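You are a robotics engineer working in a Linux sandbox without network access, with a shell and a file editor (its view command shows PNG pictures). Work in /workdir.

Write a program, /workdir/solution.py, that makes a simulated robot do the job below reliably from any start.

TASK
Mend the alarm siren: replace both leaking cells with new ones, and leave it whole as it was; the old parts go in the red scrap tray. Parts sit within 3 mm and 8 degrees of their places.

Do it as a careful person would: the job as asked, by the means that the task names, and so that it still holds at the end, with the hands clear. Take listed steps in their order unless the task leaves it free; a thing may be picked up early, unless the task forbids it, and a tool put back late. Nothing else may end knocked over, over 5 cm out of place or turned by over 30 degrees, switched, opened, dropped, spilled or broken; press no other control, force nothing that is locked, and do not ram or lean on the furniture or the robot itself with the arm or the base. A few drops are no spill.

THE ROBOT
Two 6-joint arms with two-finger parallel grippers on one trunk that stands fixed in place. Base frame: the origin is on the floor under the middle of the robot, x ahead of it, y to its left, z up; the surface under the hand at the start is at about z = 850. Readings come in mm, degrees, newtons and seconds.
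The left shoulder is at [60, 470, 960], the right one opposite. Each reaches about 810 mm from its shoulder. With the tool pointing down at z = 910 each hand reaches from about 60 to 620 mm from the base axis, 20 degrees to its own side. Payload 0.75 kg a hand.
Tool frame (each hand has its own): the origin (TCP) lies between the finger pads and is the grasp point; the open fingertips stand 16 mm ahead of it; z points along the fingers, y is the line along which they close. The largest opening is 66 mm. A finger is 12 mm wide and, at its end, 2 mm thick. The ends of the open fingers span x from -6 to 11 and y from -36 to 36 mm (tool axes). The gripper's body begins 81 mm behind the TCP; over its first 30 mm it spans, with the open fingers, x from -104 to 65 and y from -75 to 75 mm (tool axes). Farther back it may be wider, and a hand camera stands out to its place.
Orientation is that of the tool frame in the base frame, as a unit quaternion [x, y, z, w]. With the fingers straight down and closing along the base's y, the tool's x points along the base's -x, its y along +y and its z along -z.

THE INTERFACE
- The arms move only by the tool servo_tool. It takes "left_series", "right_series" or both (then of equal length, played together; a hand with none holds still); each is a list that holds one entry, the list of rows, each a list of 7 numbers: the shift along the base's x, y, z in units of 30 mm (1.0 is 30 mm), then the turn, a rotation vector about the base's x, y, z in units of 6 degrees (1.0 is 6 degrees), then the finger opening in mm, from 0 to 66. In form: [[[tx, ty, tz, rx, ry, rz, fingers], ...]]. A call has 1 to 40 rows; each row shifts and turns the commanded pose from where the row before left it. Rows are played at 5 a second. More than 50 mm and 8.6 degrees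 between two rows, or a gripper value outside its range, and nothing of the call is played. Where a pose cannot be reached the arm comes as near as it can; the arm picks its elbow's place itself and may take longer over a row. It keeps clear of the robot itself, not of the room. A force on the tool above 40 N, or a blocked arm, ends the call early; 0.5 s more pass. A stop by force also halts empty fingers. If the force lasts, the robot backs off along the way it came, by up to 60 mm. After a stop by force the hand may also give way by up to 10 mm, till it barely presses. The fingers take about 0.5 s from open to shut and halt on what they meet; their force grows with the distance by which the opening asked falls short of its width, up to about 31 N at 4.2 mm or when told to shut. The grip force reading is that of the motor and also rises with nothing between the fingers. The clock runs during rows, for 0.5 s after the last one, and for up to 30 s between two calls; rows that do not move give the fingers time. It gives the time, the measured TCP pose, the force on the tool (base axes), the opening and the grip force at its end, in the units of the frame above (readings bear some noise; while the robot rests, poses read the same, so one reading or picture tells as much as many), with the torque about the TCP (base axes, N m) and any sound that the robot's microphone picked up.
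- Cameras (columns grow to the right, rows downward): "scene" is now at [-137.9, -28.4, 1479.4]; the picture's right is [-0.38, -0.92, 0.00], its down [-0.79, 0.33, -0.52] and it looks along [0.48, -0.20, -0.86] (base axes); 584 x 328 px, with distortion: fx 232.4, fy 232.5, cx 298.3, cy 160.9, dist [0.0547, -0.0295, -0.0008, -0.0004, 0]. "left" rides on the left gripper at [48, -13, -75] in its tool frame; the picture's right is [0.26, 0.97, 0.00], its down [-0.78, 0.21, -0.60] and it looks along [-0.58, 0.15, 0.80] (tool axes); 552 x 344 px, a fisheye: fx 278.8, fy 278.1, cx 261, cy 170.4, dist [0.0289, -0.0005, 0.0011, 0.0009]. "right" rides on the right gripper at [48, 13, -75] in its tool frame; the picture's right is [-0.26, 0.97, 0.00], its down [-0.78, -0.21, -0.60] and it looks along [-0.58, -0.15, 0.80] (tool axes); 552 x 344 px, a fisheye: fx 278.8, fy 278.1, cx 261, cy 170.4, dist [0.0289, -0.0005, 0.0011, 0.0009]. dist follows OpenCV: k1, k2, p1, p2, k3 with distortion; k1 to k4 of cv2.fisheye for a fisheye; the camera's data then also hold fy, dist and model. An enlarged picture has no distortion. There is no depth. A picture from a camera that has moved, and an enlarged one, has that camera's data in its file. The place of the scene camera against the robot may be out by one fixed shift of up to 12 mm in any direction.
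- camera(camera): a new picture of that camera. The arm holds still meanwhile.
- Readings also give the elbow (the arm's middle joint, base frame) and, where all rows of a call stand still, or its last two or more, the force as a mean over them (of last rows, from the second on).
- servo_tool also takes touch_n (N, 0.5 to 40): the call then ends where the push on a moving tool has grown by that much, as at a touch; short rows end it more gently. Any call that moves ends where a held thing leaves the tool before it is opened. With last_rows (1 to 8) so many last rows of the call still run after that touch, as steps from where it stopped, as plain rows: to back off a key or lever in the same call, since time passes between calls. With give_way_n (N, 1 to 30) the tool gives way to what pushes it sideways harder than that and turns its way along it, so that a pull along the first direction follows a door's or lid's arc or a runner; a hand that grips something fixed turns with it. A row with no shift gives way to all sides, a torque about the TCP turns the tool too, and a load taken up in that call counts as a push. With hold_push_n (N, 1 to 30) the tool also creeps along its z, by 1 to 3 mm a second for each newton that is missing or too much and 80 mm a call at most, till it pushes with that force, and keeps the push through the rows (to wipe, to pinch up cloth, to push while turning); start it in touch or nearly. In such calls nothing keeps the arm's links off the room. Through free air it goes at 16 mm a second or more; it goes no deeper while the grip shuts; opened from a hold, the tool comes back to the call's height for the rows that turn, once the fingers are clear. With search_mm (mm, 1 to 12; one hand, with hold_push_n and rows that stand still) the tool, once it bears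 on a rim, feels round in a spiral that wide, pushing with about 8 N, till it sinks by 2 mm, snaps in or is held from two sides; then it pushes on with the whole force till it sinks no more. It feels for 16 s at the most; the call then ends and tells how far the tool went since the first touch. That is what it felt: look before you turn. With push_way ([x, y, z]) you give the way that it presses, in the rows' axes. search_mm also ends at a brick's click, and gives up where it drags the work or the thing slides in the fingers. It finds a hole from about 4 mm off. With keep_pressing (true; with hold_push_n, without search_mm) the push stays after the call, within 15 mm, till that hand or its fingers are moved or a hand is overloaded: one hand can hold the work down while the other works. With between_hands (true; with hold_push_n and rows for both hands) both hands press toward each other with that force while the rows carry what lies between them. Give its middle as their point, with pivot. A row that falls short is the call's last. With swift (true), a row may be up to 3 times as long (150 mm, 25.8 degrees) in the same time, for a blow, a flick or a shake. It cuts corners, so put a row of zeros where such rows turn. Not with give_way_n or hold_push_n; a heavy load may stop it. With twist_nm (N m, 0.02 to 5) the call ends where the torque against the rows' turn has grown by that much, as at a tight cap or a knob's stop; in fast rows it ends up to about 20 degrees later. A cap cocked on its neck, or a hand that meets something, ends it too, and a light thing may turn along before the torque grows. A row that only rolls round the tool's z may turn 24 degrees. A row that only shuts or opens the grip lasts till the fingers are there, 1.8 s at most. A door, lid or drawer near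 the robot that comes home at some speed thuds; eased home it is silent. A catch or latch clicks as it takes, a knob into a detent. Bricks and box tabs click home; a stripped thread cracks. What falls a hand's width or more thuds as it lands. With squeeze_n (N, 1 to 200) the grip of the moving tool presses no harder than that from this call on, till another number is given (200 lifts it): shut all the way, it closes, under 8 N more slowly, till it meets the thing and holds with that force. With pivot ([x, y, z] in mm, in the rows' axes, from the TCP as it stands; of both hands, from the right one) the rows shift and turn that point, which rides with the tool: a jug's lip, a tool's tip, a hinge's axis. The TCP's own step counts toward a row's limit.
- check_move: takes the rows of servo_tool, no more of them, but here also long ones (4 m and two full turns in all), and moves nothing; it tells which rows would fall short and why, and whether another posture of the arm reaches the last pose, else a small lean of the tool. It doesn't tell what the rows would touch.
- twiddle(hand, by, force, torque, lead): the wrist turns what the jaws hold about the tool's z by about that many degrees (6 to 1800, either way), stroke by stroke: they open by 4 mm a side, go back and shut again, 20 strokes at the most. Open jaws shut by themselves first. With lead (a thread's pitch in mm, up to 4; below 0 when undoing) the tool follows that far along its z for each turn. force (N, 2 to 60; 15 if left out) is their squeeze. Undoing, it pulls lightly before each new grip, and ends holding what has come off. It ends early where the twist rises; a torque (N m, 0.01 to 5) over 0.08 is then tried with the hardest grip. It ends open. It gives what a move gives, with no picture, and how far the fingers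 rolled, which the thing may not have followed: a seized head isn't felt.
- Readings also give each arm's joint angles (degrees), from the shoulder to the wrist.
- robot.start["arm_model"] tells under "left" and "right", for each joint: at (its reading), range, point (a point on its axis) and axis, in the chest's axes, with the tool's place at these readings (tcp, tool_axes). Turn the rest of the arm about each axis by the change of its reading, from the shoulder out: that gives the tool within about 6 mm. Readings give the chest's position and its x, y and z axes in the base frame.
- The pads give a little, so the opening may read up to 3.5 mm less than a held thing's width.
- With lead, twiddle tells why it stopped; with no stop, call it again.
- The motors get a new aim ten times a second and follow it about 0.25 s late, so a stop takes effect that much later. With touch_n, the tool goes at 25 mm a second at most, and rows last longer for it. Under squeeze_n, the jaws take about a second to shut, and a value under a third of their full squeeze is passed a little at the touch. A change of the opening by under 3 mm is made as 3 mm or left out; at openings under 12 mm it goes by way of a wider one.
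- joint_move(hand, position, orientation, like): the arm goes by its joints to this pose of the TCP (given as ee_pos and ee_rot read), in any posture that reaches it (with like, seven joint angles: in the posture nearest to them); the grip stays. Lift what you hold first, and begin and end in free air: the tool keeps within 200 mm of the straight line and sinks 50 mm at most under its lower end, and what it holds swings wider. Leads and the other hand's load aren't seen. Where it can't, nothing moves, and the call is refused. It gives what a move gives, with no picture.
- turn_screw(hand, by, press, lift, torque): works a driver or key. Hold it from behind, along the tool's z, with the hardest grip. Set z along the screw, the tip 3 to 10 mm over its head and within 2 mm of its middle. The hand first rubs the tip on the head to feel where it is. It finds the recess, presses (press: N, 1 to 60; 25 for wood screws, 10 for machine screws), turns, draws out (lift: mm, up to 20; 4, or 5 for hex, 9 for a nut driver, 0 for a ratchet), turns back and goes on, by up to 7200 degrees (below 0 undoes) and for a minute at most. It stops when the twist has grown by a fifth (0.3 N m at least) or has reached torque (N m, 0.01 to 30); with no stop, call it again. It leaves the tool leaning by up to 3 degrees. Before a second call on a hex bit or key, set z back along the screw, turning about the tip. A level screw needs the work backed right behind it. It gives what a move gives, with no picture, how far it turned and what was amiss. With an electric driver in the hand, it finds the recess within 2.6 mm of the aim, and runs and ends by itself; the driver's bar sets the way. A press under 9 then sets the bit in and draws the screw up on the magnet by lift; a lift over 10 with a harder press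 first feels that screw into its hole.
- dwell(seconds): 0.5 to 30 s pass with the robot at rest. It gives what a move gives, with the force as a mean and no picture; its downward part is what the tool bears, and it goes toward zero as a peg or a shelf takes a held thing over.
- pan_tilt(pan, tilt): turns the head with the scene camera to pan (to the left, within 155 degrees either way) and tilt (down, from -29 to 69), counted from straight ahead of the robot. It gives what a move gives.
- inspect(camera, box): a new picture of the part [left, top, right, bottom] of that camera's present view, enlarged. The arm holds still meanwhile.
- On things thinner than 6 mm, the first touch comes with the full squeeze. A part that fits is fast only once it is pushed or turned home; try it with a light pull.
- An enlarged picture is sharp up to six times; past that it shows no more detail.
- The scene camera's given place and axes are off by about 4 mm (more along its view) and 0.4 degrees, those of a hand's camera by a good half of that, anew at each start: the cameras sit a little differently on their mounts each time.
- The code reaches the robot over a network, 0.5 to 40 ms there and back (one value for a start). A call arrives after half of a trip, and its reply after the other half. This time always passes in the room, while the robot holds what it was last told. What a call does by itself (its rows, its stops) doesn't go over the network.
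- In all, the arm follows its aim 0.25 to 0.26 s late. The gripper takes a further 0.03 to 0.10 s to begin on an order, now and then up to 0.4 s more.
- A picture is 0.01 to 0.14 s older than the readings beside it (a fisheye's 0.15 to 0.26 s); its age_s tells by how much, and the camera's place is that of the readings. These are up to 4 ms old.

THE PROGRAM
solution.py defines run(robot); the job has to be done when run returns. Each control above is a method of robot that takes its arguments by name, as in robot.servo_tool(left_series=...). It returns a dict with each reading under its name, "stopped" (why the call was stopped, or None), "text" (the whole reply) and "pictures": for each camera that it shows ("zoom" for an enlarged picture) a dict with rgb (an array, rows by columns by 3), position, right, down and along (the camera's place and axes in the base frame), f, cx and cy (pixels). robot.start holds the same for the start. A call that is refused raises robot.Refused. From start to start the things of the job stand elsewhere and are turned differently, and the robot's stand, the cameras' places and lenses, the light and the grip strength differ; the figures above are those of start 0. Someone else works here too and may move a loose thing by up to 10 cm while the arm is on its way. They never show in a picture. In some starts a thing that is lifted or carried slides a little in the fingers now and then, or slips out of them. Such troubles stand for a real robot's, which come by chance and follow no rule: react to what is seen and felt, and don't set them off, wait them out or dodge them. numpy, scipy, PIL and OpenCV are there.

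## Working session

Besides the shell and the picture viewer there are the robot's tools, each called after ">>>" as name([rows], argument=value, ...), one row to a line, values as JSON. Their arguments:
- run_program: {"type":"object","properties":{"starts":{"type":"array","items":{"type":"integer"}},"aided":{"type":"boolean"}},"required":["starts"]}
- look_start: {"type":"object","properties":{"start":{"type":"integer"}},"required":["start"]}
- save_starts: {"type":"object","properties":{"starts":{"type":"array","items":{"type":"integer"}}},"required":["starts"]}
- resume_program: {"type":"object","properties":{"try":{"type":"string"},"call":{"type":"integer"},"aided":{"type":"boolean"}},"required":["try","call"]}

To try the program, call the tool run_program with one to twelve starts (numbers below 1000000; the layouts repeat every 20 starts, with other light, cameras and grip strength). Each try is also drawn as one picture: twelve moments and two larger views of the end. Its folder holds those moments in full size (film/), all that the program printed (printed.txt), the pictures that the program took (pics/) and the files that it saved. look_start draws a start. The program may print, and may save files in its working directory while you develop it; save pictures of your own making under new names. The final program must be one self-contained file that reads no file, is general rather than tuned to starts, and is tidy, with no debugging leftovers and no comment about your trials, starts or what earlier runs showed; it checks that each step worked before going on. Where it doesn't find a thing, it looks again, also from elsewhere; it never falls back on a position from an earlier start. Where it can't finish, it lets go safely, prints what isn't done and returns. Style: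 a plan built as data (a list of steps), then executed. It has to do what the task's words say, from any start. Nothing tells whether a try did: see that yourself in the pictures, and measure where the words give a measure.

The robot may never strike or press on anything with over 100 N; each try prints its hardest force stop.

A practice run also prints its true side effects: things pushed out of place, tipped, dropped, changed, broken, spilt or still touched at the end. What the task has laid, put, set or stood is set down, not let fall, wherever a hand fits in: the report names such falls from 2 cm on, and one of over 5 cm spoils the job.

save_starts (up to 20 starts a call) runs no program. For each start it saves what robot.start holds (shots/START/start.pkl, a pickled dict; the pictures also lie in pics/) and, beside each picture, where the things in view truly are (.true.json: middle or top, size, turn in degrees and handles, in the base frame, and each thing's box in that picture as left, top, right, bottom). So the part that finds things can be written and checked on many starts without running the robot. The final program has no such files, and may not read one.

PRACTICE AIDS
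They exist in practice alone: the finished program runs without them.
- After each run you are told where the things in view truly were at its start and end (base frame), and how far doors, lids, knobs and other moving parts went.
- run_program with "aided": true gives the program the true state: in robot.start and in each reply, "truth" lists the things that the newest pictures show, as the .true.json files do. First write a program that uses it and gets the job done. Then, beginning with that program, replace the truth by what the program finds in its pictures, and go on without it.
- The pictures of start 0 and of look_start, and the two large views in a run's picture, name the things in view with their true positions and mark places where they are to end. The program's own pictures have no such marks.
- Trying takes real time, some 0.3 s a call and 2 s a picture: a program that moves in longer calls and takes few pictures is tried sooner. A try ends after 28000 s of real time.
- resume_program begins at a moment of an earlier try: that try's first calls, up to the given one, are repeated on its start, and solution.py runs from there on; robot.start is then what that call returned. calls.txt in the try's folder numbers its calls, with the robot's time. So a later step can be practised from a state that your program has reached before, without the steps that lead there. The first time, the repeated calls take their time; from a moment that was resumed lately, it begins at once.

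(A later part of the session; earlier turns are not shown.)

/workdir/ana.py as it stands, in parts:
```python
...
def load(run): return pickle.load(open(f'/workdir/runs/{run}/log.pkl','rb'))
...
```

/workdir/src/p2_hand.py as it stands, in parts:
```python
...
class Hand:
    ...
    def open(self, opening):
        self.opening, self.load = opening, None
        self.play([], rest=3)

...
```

```bash
cd /workdir && cat runs/012_start0/printed.txt | cut -c1-200 | head -150; ls runs/012_start0 runs/012_start0/film; cat shots/0/pics/000_scene.true.json 2>/dev/null | head -c 5000; ls shots/0 shots/0/pics
```

```text
[ 46.22 -14.57 -78.12]
[ 46.07  13.67 -72.51]
 see left cover 1.0 [0.6, -0.6, -3.8, 4.4, 0.9, -3.7]
   error [ 2.87  1.92  2.7  -0.79  4.43  3.7 ]
 see left cover 1.0 [-0.1, -1.1, -0.2, 0.1, 0.2, -0.3]
   error [ 3.58  2.1   2.51 -1.05  4.51  3.98]
hold 27.5 [-75.5, -0.7, 5.4, -179.8, -29.9, -0.5] [ 0.24  1.87 11.62]
 see right cover 1.0 [13.1, 0.5, -1.3, -1.8, -1.6, -1.1]
   error [-3.37 10.56  1.1   1.55 -1.81  1.14]
 see right cover 1.0 [-0.3, -0.5, 0.2, -0.2, -0.1, 0.2]
   error [-3.12 10.19  0.9   1.62 -2.06  0.98]
  pull 2 [ 2.66  2.69 -7.66] [-3.8, -0.3, 15.4, -179.7, -19.7, 179.8]  57.1
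  pull 4 [ 1.1   0.84 -9.36] [-3.6, -0.6, 15.7, -179.8, -19.4, 179.7]  57.1
  pull 6 [ 2.87  3.32 -2.39] [-4.5, 1.9, 22.9, 179.6, -20.4, 179.8] heard: pop 57.1
 see right open siren 0.93 [0.8, -0.0, -1.6, 0.2, -0.3, -0.1]
   error [-2.78 10.54  2.44  1.88 -1.89  1.07]
 see right open siren 0.96 [0.4, -0.5, 0.3, 0.0, 0.1, 0.0]
   error [-2.24 11.1   2.23  1.74 -1.89  1.07]
above [18.4, -13.8, 26.3, 179.9, -20.3, 179.6]
down [17.7, -12.7, 15.2, 179.9, -20.2, 179.5] [0.28 1.23 2.33]
shut 12.9 [17.9, -13.4, 14.8, 179.9, -20.2, 179.6]
  pull 2 [ 2.81  4.15 -5.51] [18.0, -13.6, 14.8, -179.9, -20.2, 179.7]  12.9
  pull 4 [ 2.49  2.99 -7.68] [18.0, -14.0, 15.2, -179.9, -20.1, 179.4]  12.9
  pull 6 [ 1.73  0.61 -7.64] [17.9, -14.1, 15.6, 180.0, -20.1, 179.4]  12.9
  pull 8 [ 1.63  0.65 -7.43] [17.7, -13.7, 17.6, 179.9, -20.3, 179.4]  12.9
laid [7.4, -60.2, 5.7, 179.6, -20.4, 179.7] [0.59 0.56 1.36]
 see right open siren 0.97 [-0.1, 0.2, -0.1, -0.1, -0.1, 0.1]
   error [-2.55 10.81  2.3   1.84 -1.95  1.  ]
 see right open siren 0.87 [-0.3, -0.5, 0.3, -0.5, 0.1, -0.1]
   error [-2.41 10.59  2.17  1.73 -2.47  1.11]
above [17.5, 15.8, 25.9, 179.7, -20.1, 179.9]
down [16.9, 14.9, 15.7, 179.9, -20.3, 179.8] [0.33 0.15 1.59]
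shut 12.8 [16.7, 14.1, 15.6, 179.9, -20.2, -179.9]
  pull 2 [ 0.31  0.36 -5.24] [17.0, 13.4, 16.7, -179.9, -19.8, -179.6]  12.8
  pull 4 [ 2.58  2.73 -5.36] [16.8, 13.4, 16.8, -179.9, -20.0, -179.5]  12.8
  pull 6 [ 1.58  1.3  -6.88] [16.8, 13.2, 17.3, -179.8, -20.0, -179.8]  12.8
  pull 8 [ 1.59  0.57 -7.02] [16.7, 13.6, 18.7, -179.9, -20.2, -179.9]  12.8
laid [71.8, -60.3, 5.9, 179.9, -20.5, -180.0] [-1.15 -0.28  4.65]
 see right new cell 0.91 [-3.5, -1.4, 0.1, 1.9, 0.6, 0.3]
 see right new cell 0.99 [-0.0, -0.3, -0.3, 0.0, -0.3, 0.1]
cell [131.4, 29.3, 11.7, 0.0, 0.0, 0.4]
shut 13.1 [-0.1, -1.6, -3.2, 180.0, -20.2, -179.7]
 see right new cell 1.0 [-0.3, -2.0, -0.8, 0.0, -0.5, -0.2]
in hand [1.1, -0.4, 13.8, -179.8, 20.6, -179.5]
 see right open siren 0.94 [0.2, -0.2, -0.1, -0.1, -0.3, -0.2]
   error [-2.37 10.49  2.2   2.01 -2.6   1.34]
 see right open siren 0.92 [-0.3, -0.8, -0.0, -0.2, 0.2, 0.2]
   error [-1.81 10.29  2.3   1.85 -2.76  1.16]
above [18.5, 13.3, 32.2, -0.0, -0.2, 0.3]
  down 12 [16.4, 16.5, 31.3, 0.1, 0.6, -0.3] [-0.51  0.26  1.18] 
  down 9 [16.3, 16.6, 28.7, 0.2, 0.6, -0.4] [0.88 0.37 1.67] 
  down 6 [16.6, 16.4, 25.3, 0.4, 0.3, 0.3] [ 0.41 -0.42  2.27] 
  down 3 [16.4, 16.8, 24.8, 0.4, 0.4, 0.3] [-0.6  -2.98  4.9 ] 
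  down 0 [16.1, 17.5, 22.8, 0.6, 0.3, 0.1] [ 0.2  -2.19  6.9 ] 
  push 3 [16.0, 17.0, 21.9, 0.6, 0.6, -0.1] [ 0.38 -1.53  7.86] 
  push 6 [15.6, 14.8, 17.5, 0.4, 0.3, -0.1] [1.7  1.65 6.38] 
  push 9 [16.6, 14.5, 16.9, 0.3, 0.1, 0.1] [2.67 5.3  3.  ] 
  push 12 [18.1, 13.7, 16.2, -0.1, -0.2, 0.1] [0.7  2.98 5.19] 
  push 15 [18.3, 13.6, 15.4, 0.0, -0.2, 0.1] [1.99 5.22 7.47] heard: snap
 see right new cell 0.93 [-2.4, 0.2, -0.6, 0.8, 0.2, 0.5]
 see right new cell 0.99 [-0.1, -0.6, 0.3, 0.0, -0.1, -0.1]
cell [132.5, -25.3, 11.7, 0.0, 0.0, 0.4]
shut 13.1 [0.6, -0.1, -3.7, 179.9, -20.0, 179.9]
 see right new cell 1.0 [-0.6, -0.4, -0.9, -0.0, -0.6, 0.0]
in hand [2.1, -0.3, 13.8, 179.9, 20.6, 179.9]
 see right open siren 1.0 [2.7, 3.1, 0.7, 1.1, 0.0, 1.1]
   error [-3.71 13.33  1.95  1.8  -1.7   0.08]
 see right open siren 0.79 [-0.4, -0.2, -0.3, -0.3, 0.2, 0.1]
   error [-3.9  13.15  2.31  1.56 -2.04 -0.02]
above [19.7, -14.3, 31.4, -0.0, -0.4, 0.0]
  down 12 [17.8, -13.0, 30.1, 0.2, -0.1, -0.3] [-1.31 -1.32  0.69] 
  down 9 [16.6, -12.8, 28.0, 0.2, 0.2, -0.1] [-0.94 -0.05  1.44] 
  down 6 [15.7, -12.3, 25.4, 0.2, 0.2, -0.1] [-0.34  0.38  1.62] 
  down 3 [15.8, -11.1, 24.5, 0.3, 0.3, -0.1] [-0.2  -0.43  2.59] 
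  down 0 [15.9, -13.2, 21.4, 0.3, 0.3, 0.1] [ 0.29 -0.28  2.75] 
  push 3 [15.9, -13.1, 20.1, 0.1, 0.5, -0.1] [-0.44  1.34  5.67] 
  push 6 [16.8, -13.0, 16.3, 0.2, 0.2, 0.1] [-0.4   1.78  6.45] 
  push 9 [17.0, -13.0, 16.2, 0.2, 0.1, 0.1] [2.36 6.46 4.  ] 
  push 12 [17.3, -13.1, 16.1, 0.2, 0.1, 0.1] [2.95 7.13 5.67] heard: snap
dict_keys(['stopped', 'text', 'time', 'left_ee_pos', 'left_ee_rot', 'left_wrist_force', 'left_mean force', 'left_ft_torque', 'left_finger_gap', 'left_grip_force', 'left_joint angles', 'left_elbow', 'r
runs/012_start0:
calls.txt
film
film.png
log.pkl
pics
printed.txt
solution.py

runs/012_start0/film:
00_0s.png
01_15s.png
02_33s.png
03_50s.png
04_67s.png
05_84s.png
06_108s.png
07_128s.png
08_155s.png
09_183s.png
10_215s.png
11_248s.png
{"time_s": 0.0, "things": [{"name": "new green cell", "centre": [292.0, -165.0, 870.0], "size": [50.0, 14.0, 14.0], "yaw": -90.0, "tilt": 9, "foot_top_z": [862.0, 878.0], "box": [277, 135, 292, 144]}, {"name": "new green cell", "centre": [348.0, -165.0, 870.0], "size": [50.0, 14.0, 14.0], "yaw": -90.0, "tilt": 9, "foot_top_z": [862.0, 878.0], "box": [272, 123, 286, 132]}, {"name": "siren cover", "centre": [317.0, -30.0, 887.0], "size": [130.0, 58.0, 34.0], "yaw": -90.0, "tilt": 0, "foot_top_z": [870.0, 904.0], "box": [218, 130, 265, 160]}, {"name": "red scrap tray", "top": [337.0, 155.0, 862.0], "size": [90.0, 120.0], "yaw": -90.0}, {"name": "red scrap tray", "centre": [337.0, 155.0, 869.0], "size": [100.0, 130.0, 22.0], "yaw": -90.0, "tilt": 0, "foot_top_z": [858.0, 880.0], "box": [161, 139, 203, 184]}, {"name": "alarm siren base", "centre": [317.0, -27.0, 870.0], "size": [184.0, 58.0, 24.0], "yaw": -90.0, "tilt": 0, "foot_top_z": [858.0, 882.0], "box": [211, 137, 271, 163]}, {"name": "narrow blue kit board", "centre":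 [325.0, -40.0, 858.0], "size": [520.0, 190.0, 17.0], "yaw": -90.0, "tilt": 0, "foot_top_z": [850.0, 867.0], "box": [158, 104, 330, 201]}, {"name": "preheater dial", "centre": [511.0, 44.0, 874.0], "handles": [[510.0, 44.0, 874.0]], "moves": "turns", "axis": [1.0, 0.0, 0.0], "pivot": [520.0, 44.0, 874.0], "now": 0.0, "shut_open": [0.0, 240.0], "box": [202, 106, 210, 114]}, {"name": "preheater power key", "centre": [520.0, 0.0, 876.0], "handles": [[519.0, 0.0, 876.0]], "moves": "slides", "axis": [1.0, 0.0, 0.0], "now": -0.0, "shut_open": [0.0, 2.0]}, {"name": "pliers", "centre": [513.0, -109.0, 858.0], "size": [173.0, 40.0, 16.0], "yaw": -70.0, "tilt": 1, "foot_top_z": [848.0, 867.0], "handles": [[506.0, -68.0, 857.0]], "box": [231, 88, 266, 117]}, {"name": "iron cord", "centre": [576.0, -304.0, 856.0], "corners": [[756.0, -343.0, 878.0], [505.0, -214.0, 853.0], [509.0, -367.0, 852.0], [756.0, -343.0, 878.0]], "top_z": 891.0, "box": [268, 61, 315, 97]}, {"name": "siren leaflet", "centre": [359.0, -551.0, 983.0], "size": [420.0, 193.0, 265.0], "yaw": -92.0, "tilt": 0, "foot_top_z": [850.0, 1115.0], "box": [313, 13, 446, 132]}, {"name": "board preheater", "centre": [600.0, 90.0, 875.0], "size": [230.0, 160.0, 50.0], "yaw": -90.0, "tilt": 0, "foot_top_z": [850.0, 900.0], "box": [152, 71, 226, 125]}, {"name": "flux brush", "centre": [598.0, -402.0, 854.0], "size": [136.0, 8.0, 7.0], "yaw": 2.0, "tilt": 11, "foot_top_z": [849.0, 858.0], "box": [304, 59, 321, 79]}, {"name": "lacquer brush", "centre": [598.0, -422.0, 854.0], "size": [136.0, 8.0, 7.0], "yaw": 2.0, "tilt": 11, "foot_top_z": [849.0, 858.0], "box": [309, 58, 325, 78]}, {"name": "soldering iron", "centre": [701.0, -215.0, 891.0], "size": [21.0, 198.0, 21.0], "yaw": -90.0, "tilt": 0, "foot_top_z": [881.0, 902.0], "box":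 [253, 43, 269, 72]}]}shots/0:
pics
start.pkl

shots/0/pics:
000_left.json
000_left.png
000_left.true.json
000_right.json
000_right.png
000_right.true.json
000_scene.json
000_scene.png
000_scene.true.json
```

View /workdir/start0/pics/000_scene.png

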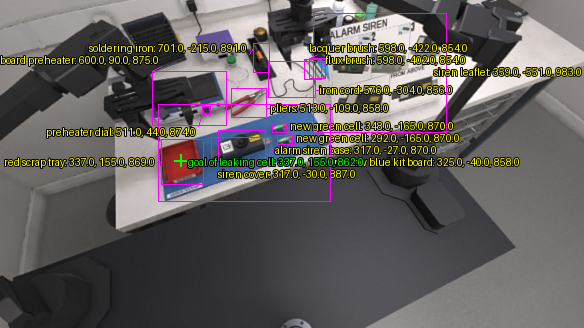

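View /workdir/runs/012_start0/film.png

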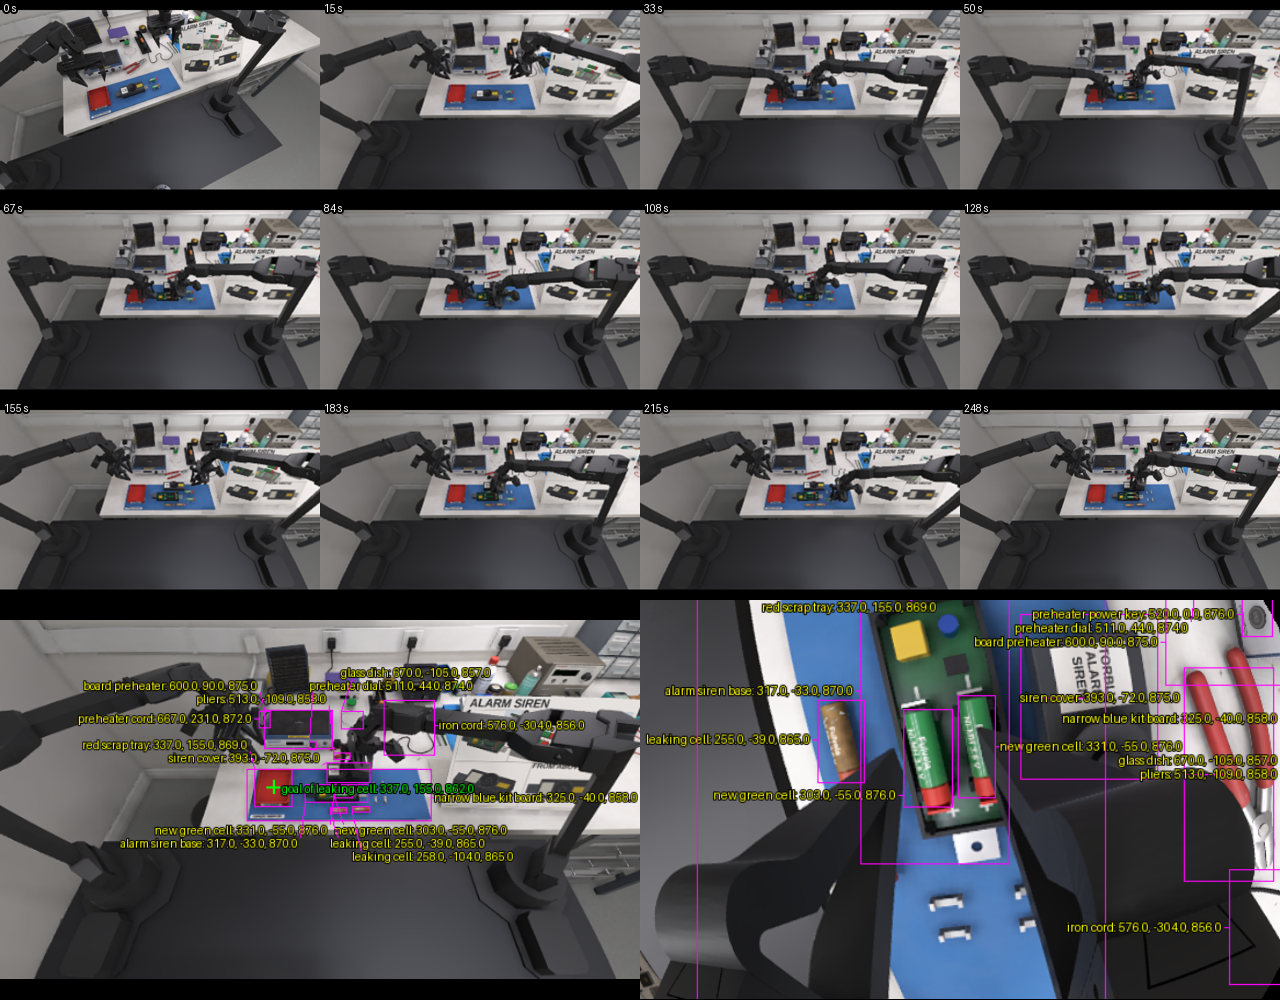

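```bash
cd /workdir && ls runs/002_start0/pics runs/003_start0/pics | head -60; cat runs/002_start0/solution.py | head -40; cat mont.py; sed -n 1,200p ana.py | grep -n "def " 
```

```text
runs/002_start0/pics:
000_left.json
000_left.png
000_right.json
000_right.png
000_scene.json
000_scene.png
001_zoom.json
001_zoom.png
002_zoom.json
002_zoom.png
003_zoom.json
003_zoom.png
004_zoom.json
004_zoom.png
005_zoom.json
005_zoom.png
006_zoom.json
006_zoom.png
007_zoom.json
007_zoom.png

runs/003_start0/pics:
000_left.json
000_left.png
000_right.json
000_right.png
000_scene.json
000_scene.png
052_right.json
052_right.png
053_zoom.json
053_zoom.png
055_right.json
055_right.png
056_zoom.json
056_zoom.png
059_right.json
059_right.png
060_zoom.json
060_zoom.png
import numpy as np
def run(robot):
    r=robot.inspect(camera="scene", box=[320,10,450,135])
    print(r['text']); print({k:(v if k!='rgb' else v.shape) for k,v in r['pictures']['zoom'].items()})
    r=robot.inspect(camera="scene", box=[325,20,390,80])
    r=robot.inspect(camera="scene", box=[380,10,450,70])
    r=robot.inspect(camera="scene", box=[325,70,390,130])
    r=robot.inspect(camera="scene", box=[380,60,450,120])
    r=robot.inspect(camera="scene", box=[205,115,300,170])
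    print(r['text']); print({k:(v if k!='rgb' else v.shape) for k,v in r['pictures']['zoom'].items()})
    r=robot.inspect(camera="left", box=[0,0,230,130])
    print(r['text']); print({k:(v if k!='rgb' else v.shape) for k,v in r['pictures']['zoom'].items()})
    print(robot.start.get('truth'))
    print([m for m in dir(robot) if not m.startswith('_')])
import sys,cv2,numpy as np
def mont(files,out,cols=2,scale=1.0):
    ims=[cv2.imread(f) for f in files]
    h=max(i.shape[0] for i in ims); w=max(i.shape[1] for i in ims)
    rows=(len(ims)+cols-1)//cols
    M=np.zeros((rows*h,cols*w,3),np.uint8)
    for k,(i,f) in enumerate(zip(ims,files)):
        r,c=divmod(k,cols)
        i=i.copy(); cv2.putText(i,f.split('/')[-1][:-4],(3,14),0,0.45,(0,255,255),1)
        M[r*h:r*h+i.shape[0],c*w:c*w+i.shape[1]]=i
    if scale!=1: M=cv2.resize(M,None,fx=scale,fy=scale,interpolation=cv2.INTER_CUBIC if scale>1 else cv2.INTER_AREA)
    cv2.imwrite(out,M)
if __name__=='__main__':
    mont(sys.argv[4:],sys.argv[1],int(sys.argv[2]),float(sys.argv[3]))
6:def load(run): return pickle.load(open(f'/workdir/runs/{run}/log.pkl','rb'))
7:def K(p): return np.array([[p['f'],0,p['cx']],[0,p['f'],p['cy']],[0,0,1.]])
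8:def T(R,t):
10:def camT(p):
13:def proj(p,M,X):
16:def pnp(p,X,uv,M0=None):
24:def rect(p,M,z,x0,x1,y0,y1,s=6,grid=10,gain=1.0):
36:def draw(view,M,info,s=1):
43:def grid(ims,cols,scale=1):
49:def plot(series,w=480,h=300,title=''):
60:def bundle(views,Ms,model,p,fixed=(),rounds=4,first=(14,8,5,3),sig=(8,8,4,.02,.02,.04),vis=None):
67:            def mod(e):
78:        def f(x):
```

```bash
cd /workdir && python mont.py /tmp/m.png 2 1.0 runs/002_start0/pics/001_zoom.png runs/002_start0/pics/006_zoom.png && ls runs/003_start0/pics runs/004_start0/pics | tr '\n' ' '
```

```text
runs/003_start0/pics: 000_left.json 000_left.png 000_right.json 000_right.png 000_scene.json 000_scene.png 052_right.json 052_right.png 053_zoom.json 053_zoom.png 055_right.json 055_right.png 056_zoom.json 056_zoom.png 059_right.json 059_right.png 060_zoom.json 060_zoom.png  runs/004_start0/pics: 000_left.json 000_left.png 000_right.json 000_right.png 000_scene.json 000_scene.png 005_right.json 005_right.png 006_zoom.json 006_zoom.png 008_right.json 008_right.png 009_zoom.json 009_zoom.png 012_right.json 012_right.png 013_zoom.json 013_zoom.png 015_right.json 015_right.png 016_zoom.json 016_zoom.png 018_right.json 018_right.png 019_zoom.json 019_zoom.png 022_right.json 022_right.png 023_zoom.json 023_zoom.png 026_right.json 026_right.png 027_zoom.json 027_zoom.png 029_right.json 029_right.png 030_zoom.json 030_zoom.png 033_right.json 033_right.png 034_zoom.json 034_zoom.png 036_right.json 036_right.png 037_zoom.json 037_zoom.png 041_right.json 041_right.png 042_zoom.json 042_zoom.png 044_right.json 044_right.png 045_zoom.json 045_zoom.png 048_right.json 048_right.png 049_zoom.json 049_zoom.png 051_right.json 051_right.png 052_zoom.json 052_zoom.png 054_right.json 054_right.png 055_zoom.json 055_zoom.png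 056_zoom.json 056_zoom.png 
```

View /tmp/m.png

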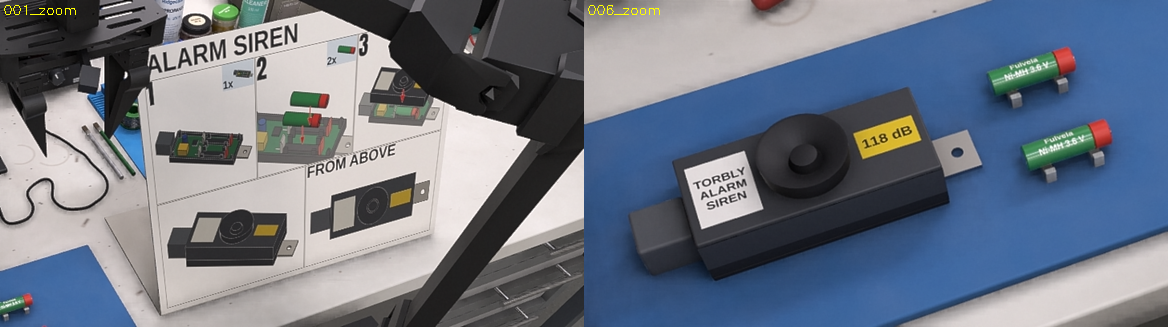

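```bash
cd /workdir && python - <<'E'
import pickle,numpy as np
np.set_printoptions(precision=1,suppress=True,linewidth=200)
for n in range(20):
    s=pickle.load(open(f'shots/{n}/start.pkl','rb'))
    p=s['pictures']['scene']
    print(n,np.array(s['left_ee_pos']),np.array(s['right_ee_pos']),np.array(p['position']),round(p['f']),p['rgb'].shape,round(p['cx']),round(p['cy']),s['head pan, tilt'] if 'head pan, tilt' in s else '')
print(s['arm_model']['right']); print(s.keys())
E
cat runs/012_start0/calls.txt | tail -5; cat ana.py | sed -n 43,59p
```

```text
0 [ 274.1   94.5 1067. ] [ 337.8 -247.4 1108.2] [-137.9  -28.4 1479.4] 232 (328, 584, 3) 298 161 [-22.3, 59.0]
1 [ 272.7   95.9 1066.8] [ 276.4  -84.1 1066.1] [-133.3   14.1 1479.8] 249 (328, 584, 3) 298 161 [10.8, 58.7]
2 [ 284.1   57.7 1066.1] [ 305.6 -179.  1121.5] [-126.8  -31.2 1492.8] 245 (328, 584, 3) 298 161 [-21.2, 49.5]
3 [ 288.    20.8 1065.4] [ 379.7 -299.7 1068.2] [-115.8   11.3 1501.6] 242 (328, 584, 3) 298 161 [7.1, 43.8]
4 [ 288.    26.1 1066. ] [ 275.3 -223.3 1156.2] [-120.3   10.6 1494.6] 247 (328, 584, 3) 298 161 [7.0, 48.2]
5 [ 283.9   54.3 1065.8] [ 281.6 -215.7 1152. ] [-124.    5. 1489.] 240 (328, 584, 3) 298 161 [3.5, 52.0]
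6 [ 271.6  101.1 1066.9] [ 352.5 -224.8 1068. ] [-120.7   25.6 1498.5] 262 (328, 584, 3) 298 161 [16.6, 45.7]
7 [ 279.3   75.  1066.8] [ 292.7 -199.4 1105.8] [-139.8  -29.8 1478.4] 228 (328, 584, 3) 298 161 [-23.9, 59.8]
8 [ 283.1   57.8 1066.5] [ 421.3 -405.5 1068.2] [-142.6  -18.9 1472.7] 222 (328, 584, 3) 298 161 [-16.5, 64.4]
9 [ 289.1   12.7 1065. ] [ 341.  -306.3 1068.7] [-128.   -28.9 1490. ] 256 (328, 584, 3) 298 161 [-20.1, 51.3]
10 [ 280.9   70.6 1086.6] [ 317.  -156.  1067.2] [-120.2   16.4 1496.1] 254 (328, 584, 3) 298 161 [10.7, 47.3]
11 [ 274.4   92.  1066.7] [ 302.8 -182.5 1068.3] [-129.8   -9.2 1482.7] 227 (328, 584, 3) 298 161 [-6.8, 56.6]
12 [ 285.6   48.  1088.5] [ 344.4 -236.8 1067.5] [-130.3  -32.8 1489.3] 240 (328, 584, 3) 298 161 [-23.1, 51.9]
13 [ 303.1  182.8 1067.5] [ 277.8  -79.6 1066.8] [-114.9    0.6 1502.2] 265 (328, 584, 3) 298 161 [0.4, 43.4]
14 [ 307.5  175.5 1067.2] [ 285.8  -38.1 1065.9] [-148.2   34.1 1473.4] 244 (328, 584, 3) 298 161 [30.1, 63.9]
15 [ 274.9   91.9 1066.7] [ 310.3 -170.  1067.4] [-136.3   16.7 1477.5] 221 (328, 584, 3) 298 161 [13.3, 60.5]
16 [ 272.6   98.4 1066.6] [ 312.9 -165.3 1066.8] [-128.8    1.7 1483.2] 222 (328, 584, 3) 298 161 [1.2, 56.2]
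17 [ 313.2  165.6 1067.8] [ 281.   -64.  1066.5] [-148.9   35.6 1473.5] 245 (328, 584, 3) 298 161 [31.5, 63.7]
18 [ 288.5   16.  1065.3] [ 346.7 -233.8 1068.3] [-112.    -9.4 1508.5] 228 (328, 584, 3) 298 161 [-5.7, 39.5]
19 [ 279.    78.1 1107.5] [ 304.3 -180.7 1068. ] [-143.8   15.3 1471. ] 234 (328, 584, 3) 298 161 [13.5, 65.9]
{'at': [49.82, 4.48, 0.0, 82.99, 0.04, 93.66, 49.5], 'range': [[-175.0, 175.0], [-104.0, 70.0], [0.0, 0.0], [2.0, 178.0], [-175.0, 175.0], [-105.0, 126.0], [-175.0, 175.0]], 'point': [[60.0, -470.0, -48.1], [60.0, -470.0, 0.0], [60.0, -470.0, 0.0], [113.4, -406.7, 294.4], [242.3, -254.1, 303.3], [306.8, -177.7, 307.7], [305.4, -179.3, 203.0]], 'axis': [[0.0, 0.0, 1.0], [-0.764, 0.6452, 0.0], [0.0, 0.0, 0.0], [-0.764, 0.6452, 0.0], [0.6445, 0.7633, 0.0442], [-0.7641, 0.6451, 0.0006], [-0.0132, -0.0147, -0.9998]], 'slides': [False, False, False, False, False, False, False], 'tcp': [304.2, -180.7, 108.0], 'tool_axes': [[-0.9999, -0.0048, 0.0125], [-0.005, 0.9999, -0.0146], [-0.0124, -0.0147, -0.9998]]}
dict_keys(['stopped', 'text', 'time', 'left_ee_pos', 'left_ee_rot', 'left_wrist_force', 'left_ft_torque', 'left_finger_gap', 'left_grip_force', 'left_joint angles', 'left_elbow', 'right_ee_pos', 'right_ee_rot', 'right_wrist_force', 'right_ft_torque', 'right_finger_gap', 'right_grip_force', 'right_joint angles', 'right_elbow', 'chest position', 'chest axes', 'head pan, tilt', 'pictures', 'arm_model'])
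221 244.7 s servo_tool
222 246.4 s servo_tool
223 247.8 s servo_tool
224 247.8 s inspect
225 247.8 s inspect
def grid(ims,cols,scale=1):
    h=max(i.shape[0] for i in ims); w=max(i.shape[1] for i in ims); rows=(len(ims)+cols-1)//cols
    M=np.zeros((rows*h,cols*w,3),np.uint8)
    for k,i in enumerate(ims):
        r,c=divmod(k,cols); M[r*h:r*h+i.shape[0],c*w:c*w+i.shape[1]]=i
    return cv2.resize(M,None,fx=scale,fy=scale,interpolation=cv2.INTER_AREA) if scale!=1 else M
def plot(series,w=480,h=300,title=''):
    im=np.full((h,w,3),255,np.uint8)
    xs=np.concatenate([np.asarray(s[0],float) for s in series]); ys=np.concatenate([np.asarray(s[1],float) for s in series])
    x0,x1,y0,y1=xs.min(),xs.max()+1e-9,ys.min(),ys.max()+1e-9
    cols=[(200,0,0),(0,0,220),(0,150,0),(150,0,150),(0,140,200),(0,0,0)]
    for s,c in zip(series,cols*5):
        P=np.stack([40+(np.asarray(s[0])-x0)/(x1-x0)*(w-50),h-20-(np.asarray(s[1])-y0)/(y1-y0)*(h-40)],1).astype(np.int32)
        cv2.polylines(im,[P],False,c,1,cv2.LINE_AA)
        for p in P: cv2.circle(im,tuple(p),2,c,-1)
    for t,p in [(f'{y1:.2f}',(0,24)),(f'{y0:.2f}',(0,h-20)),(f'{x0:.2f}',(40,h-4)),(f'{x1:.2f}',(w-50,h-4)),(title,(60,12))]: cv2.putText(im,t,p,0,.4,(0,0,0),1)
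    return im
```

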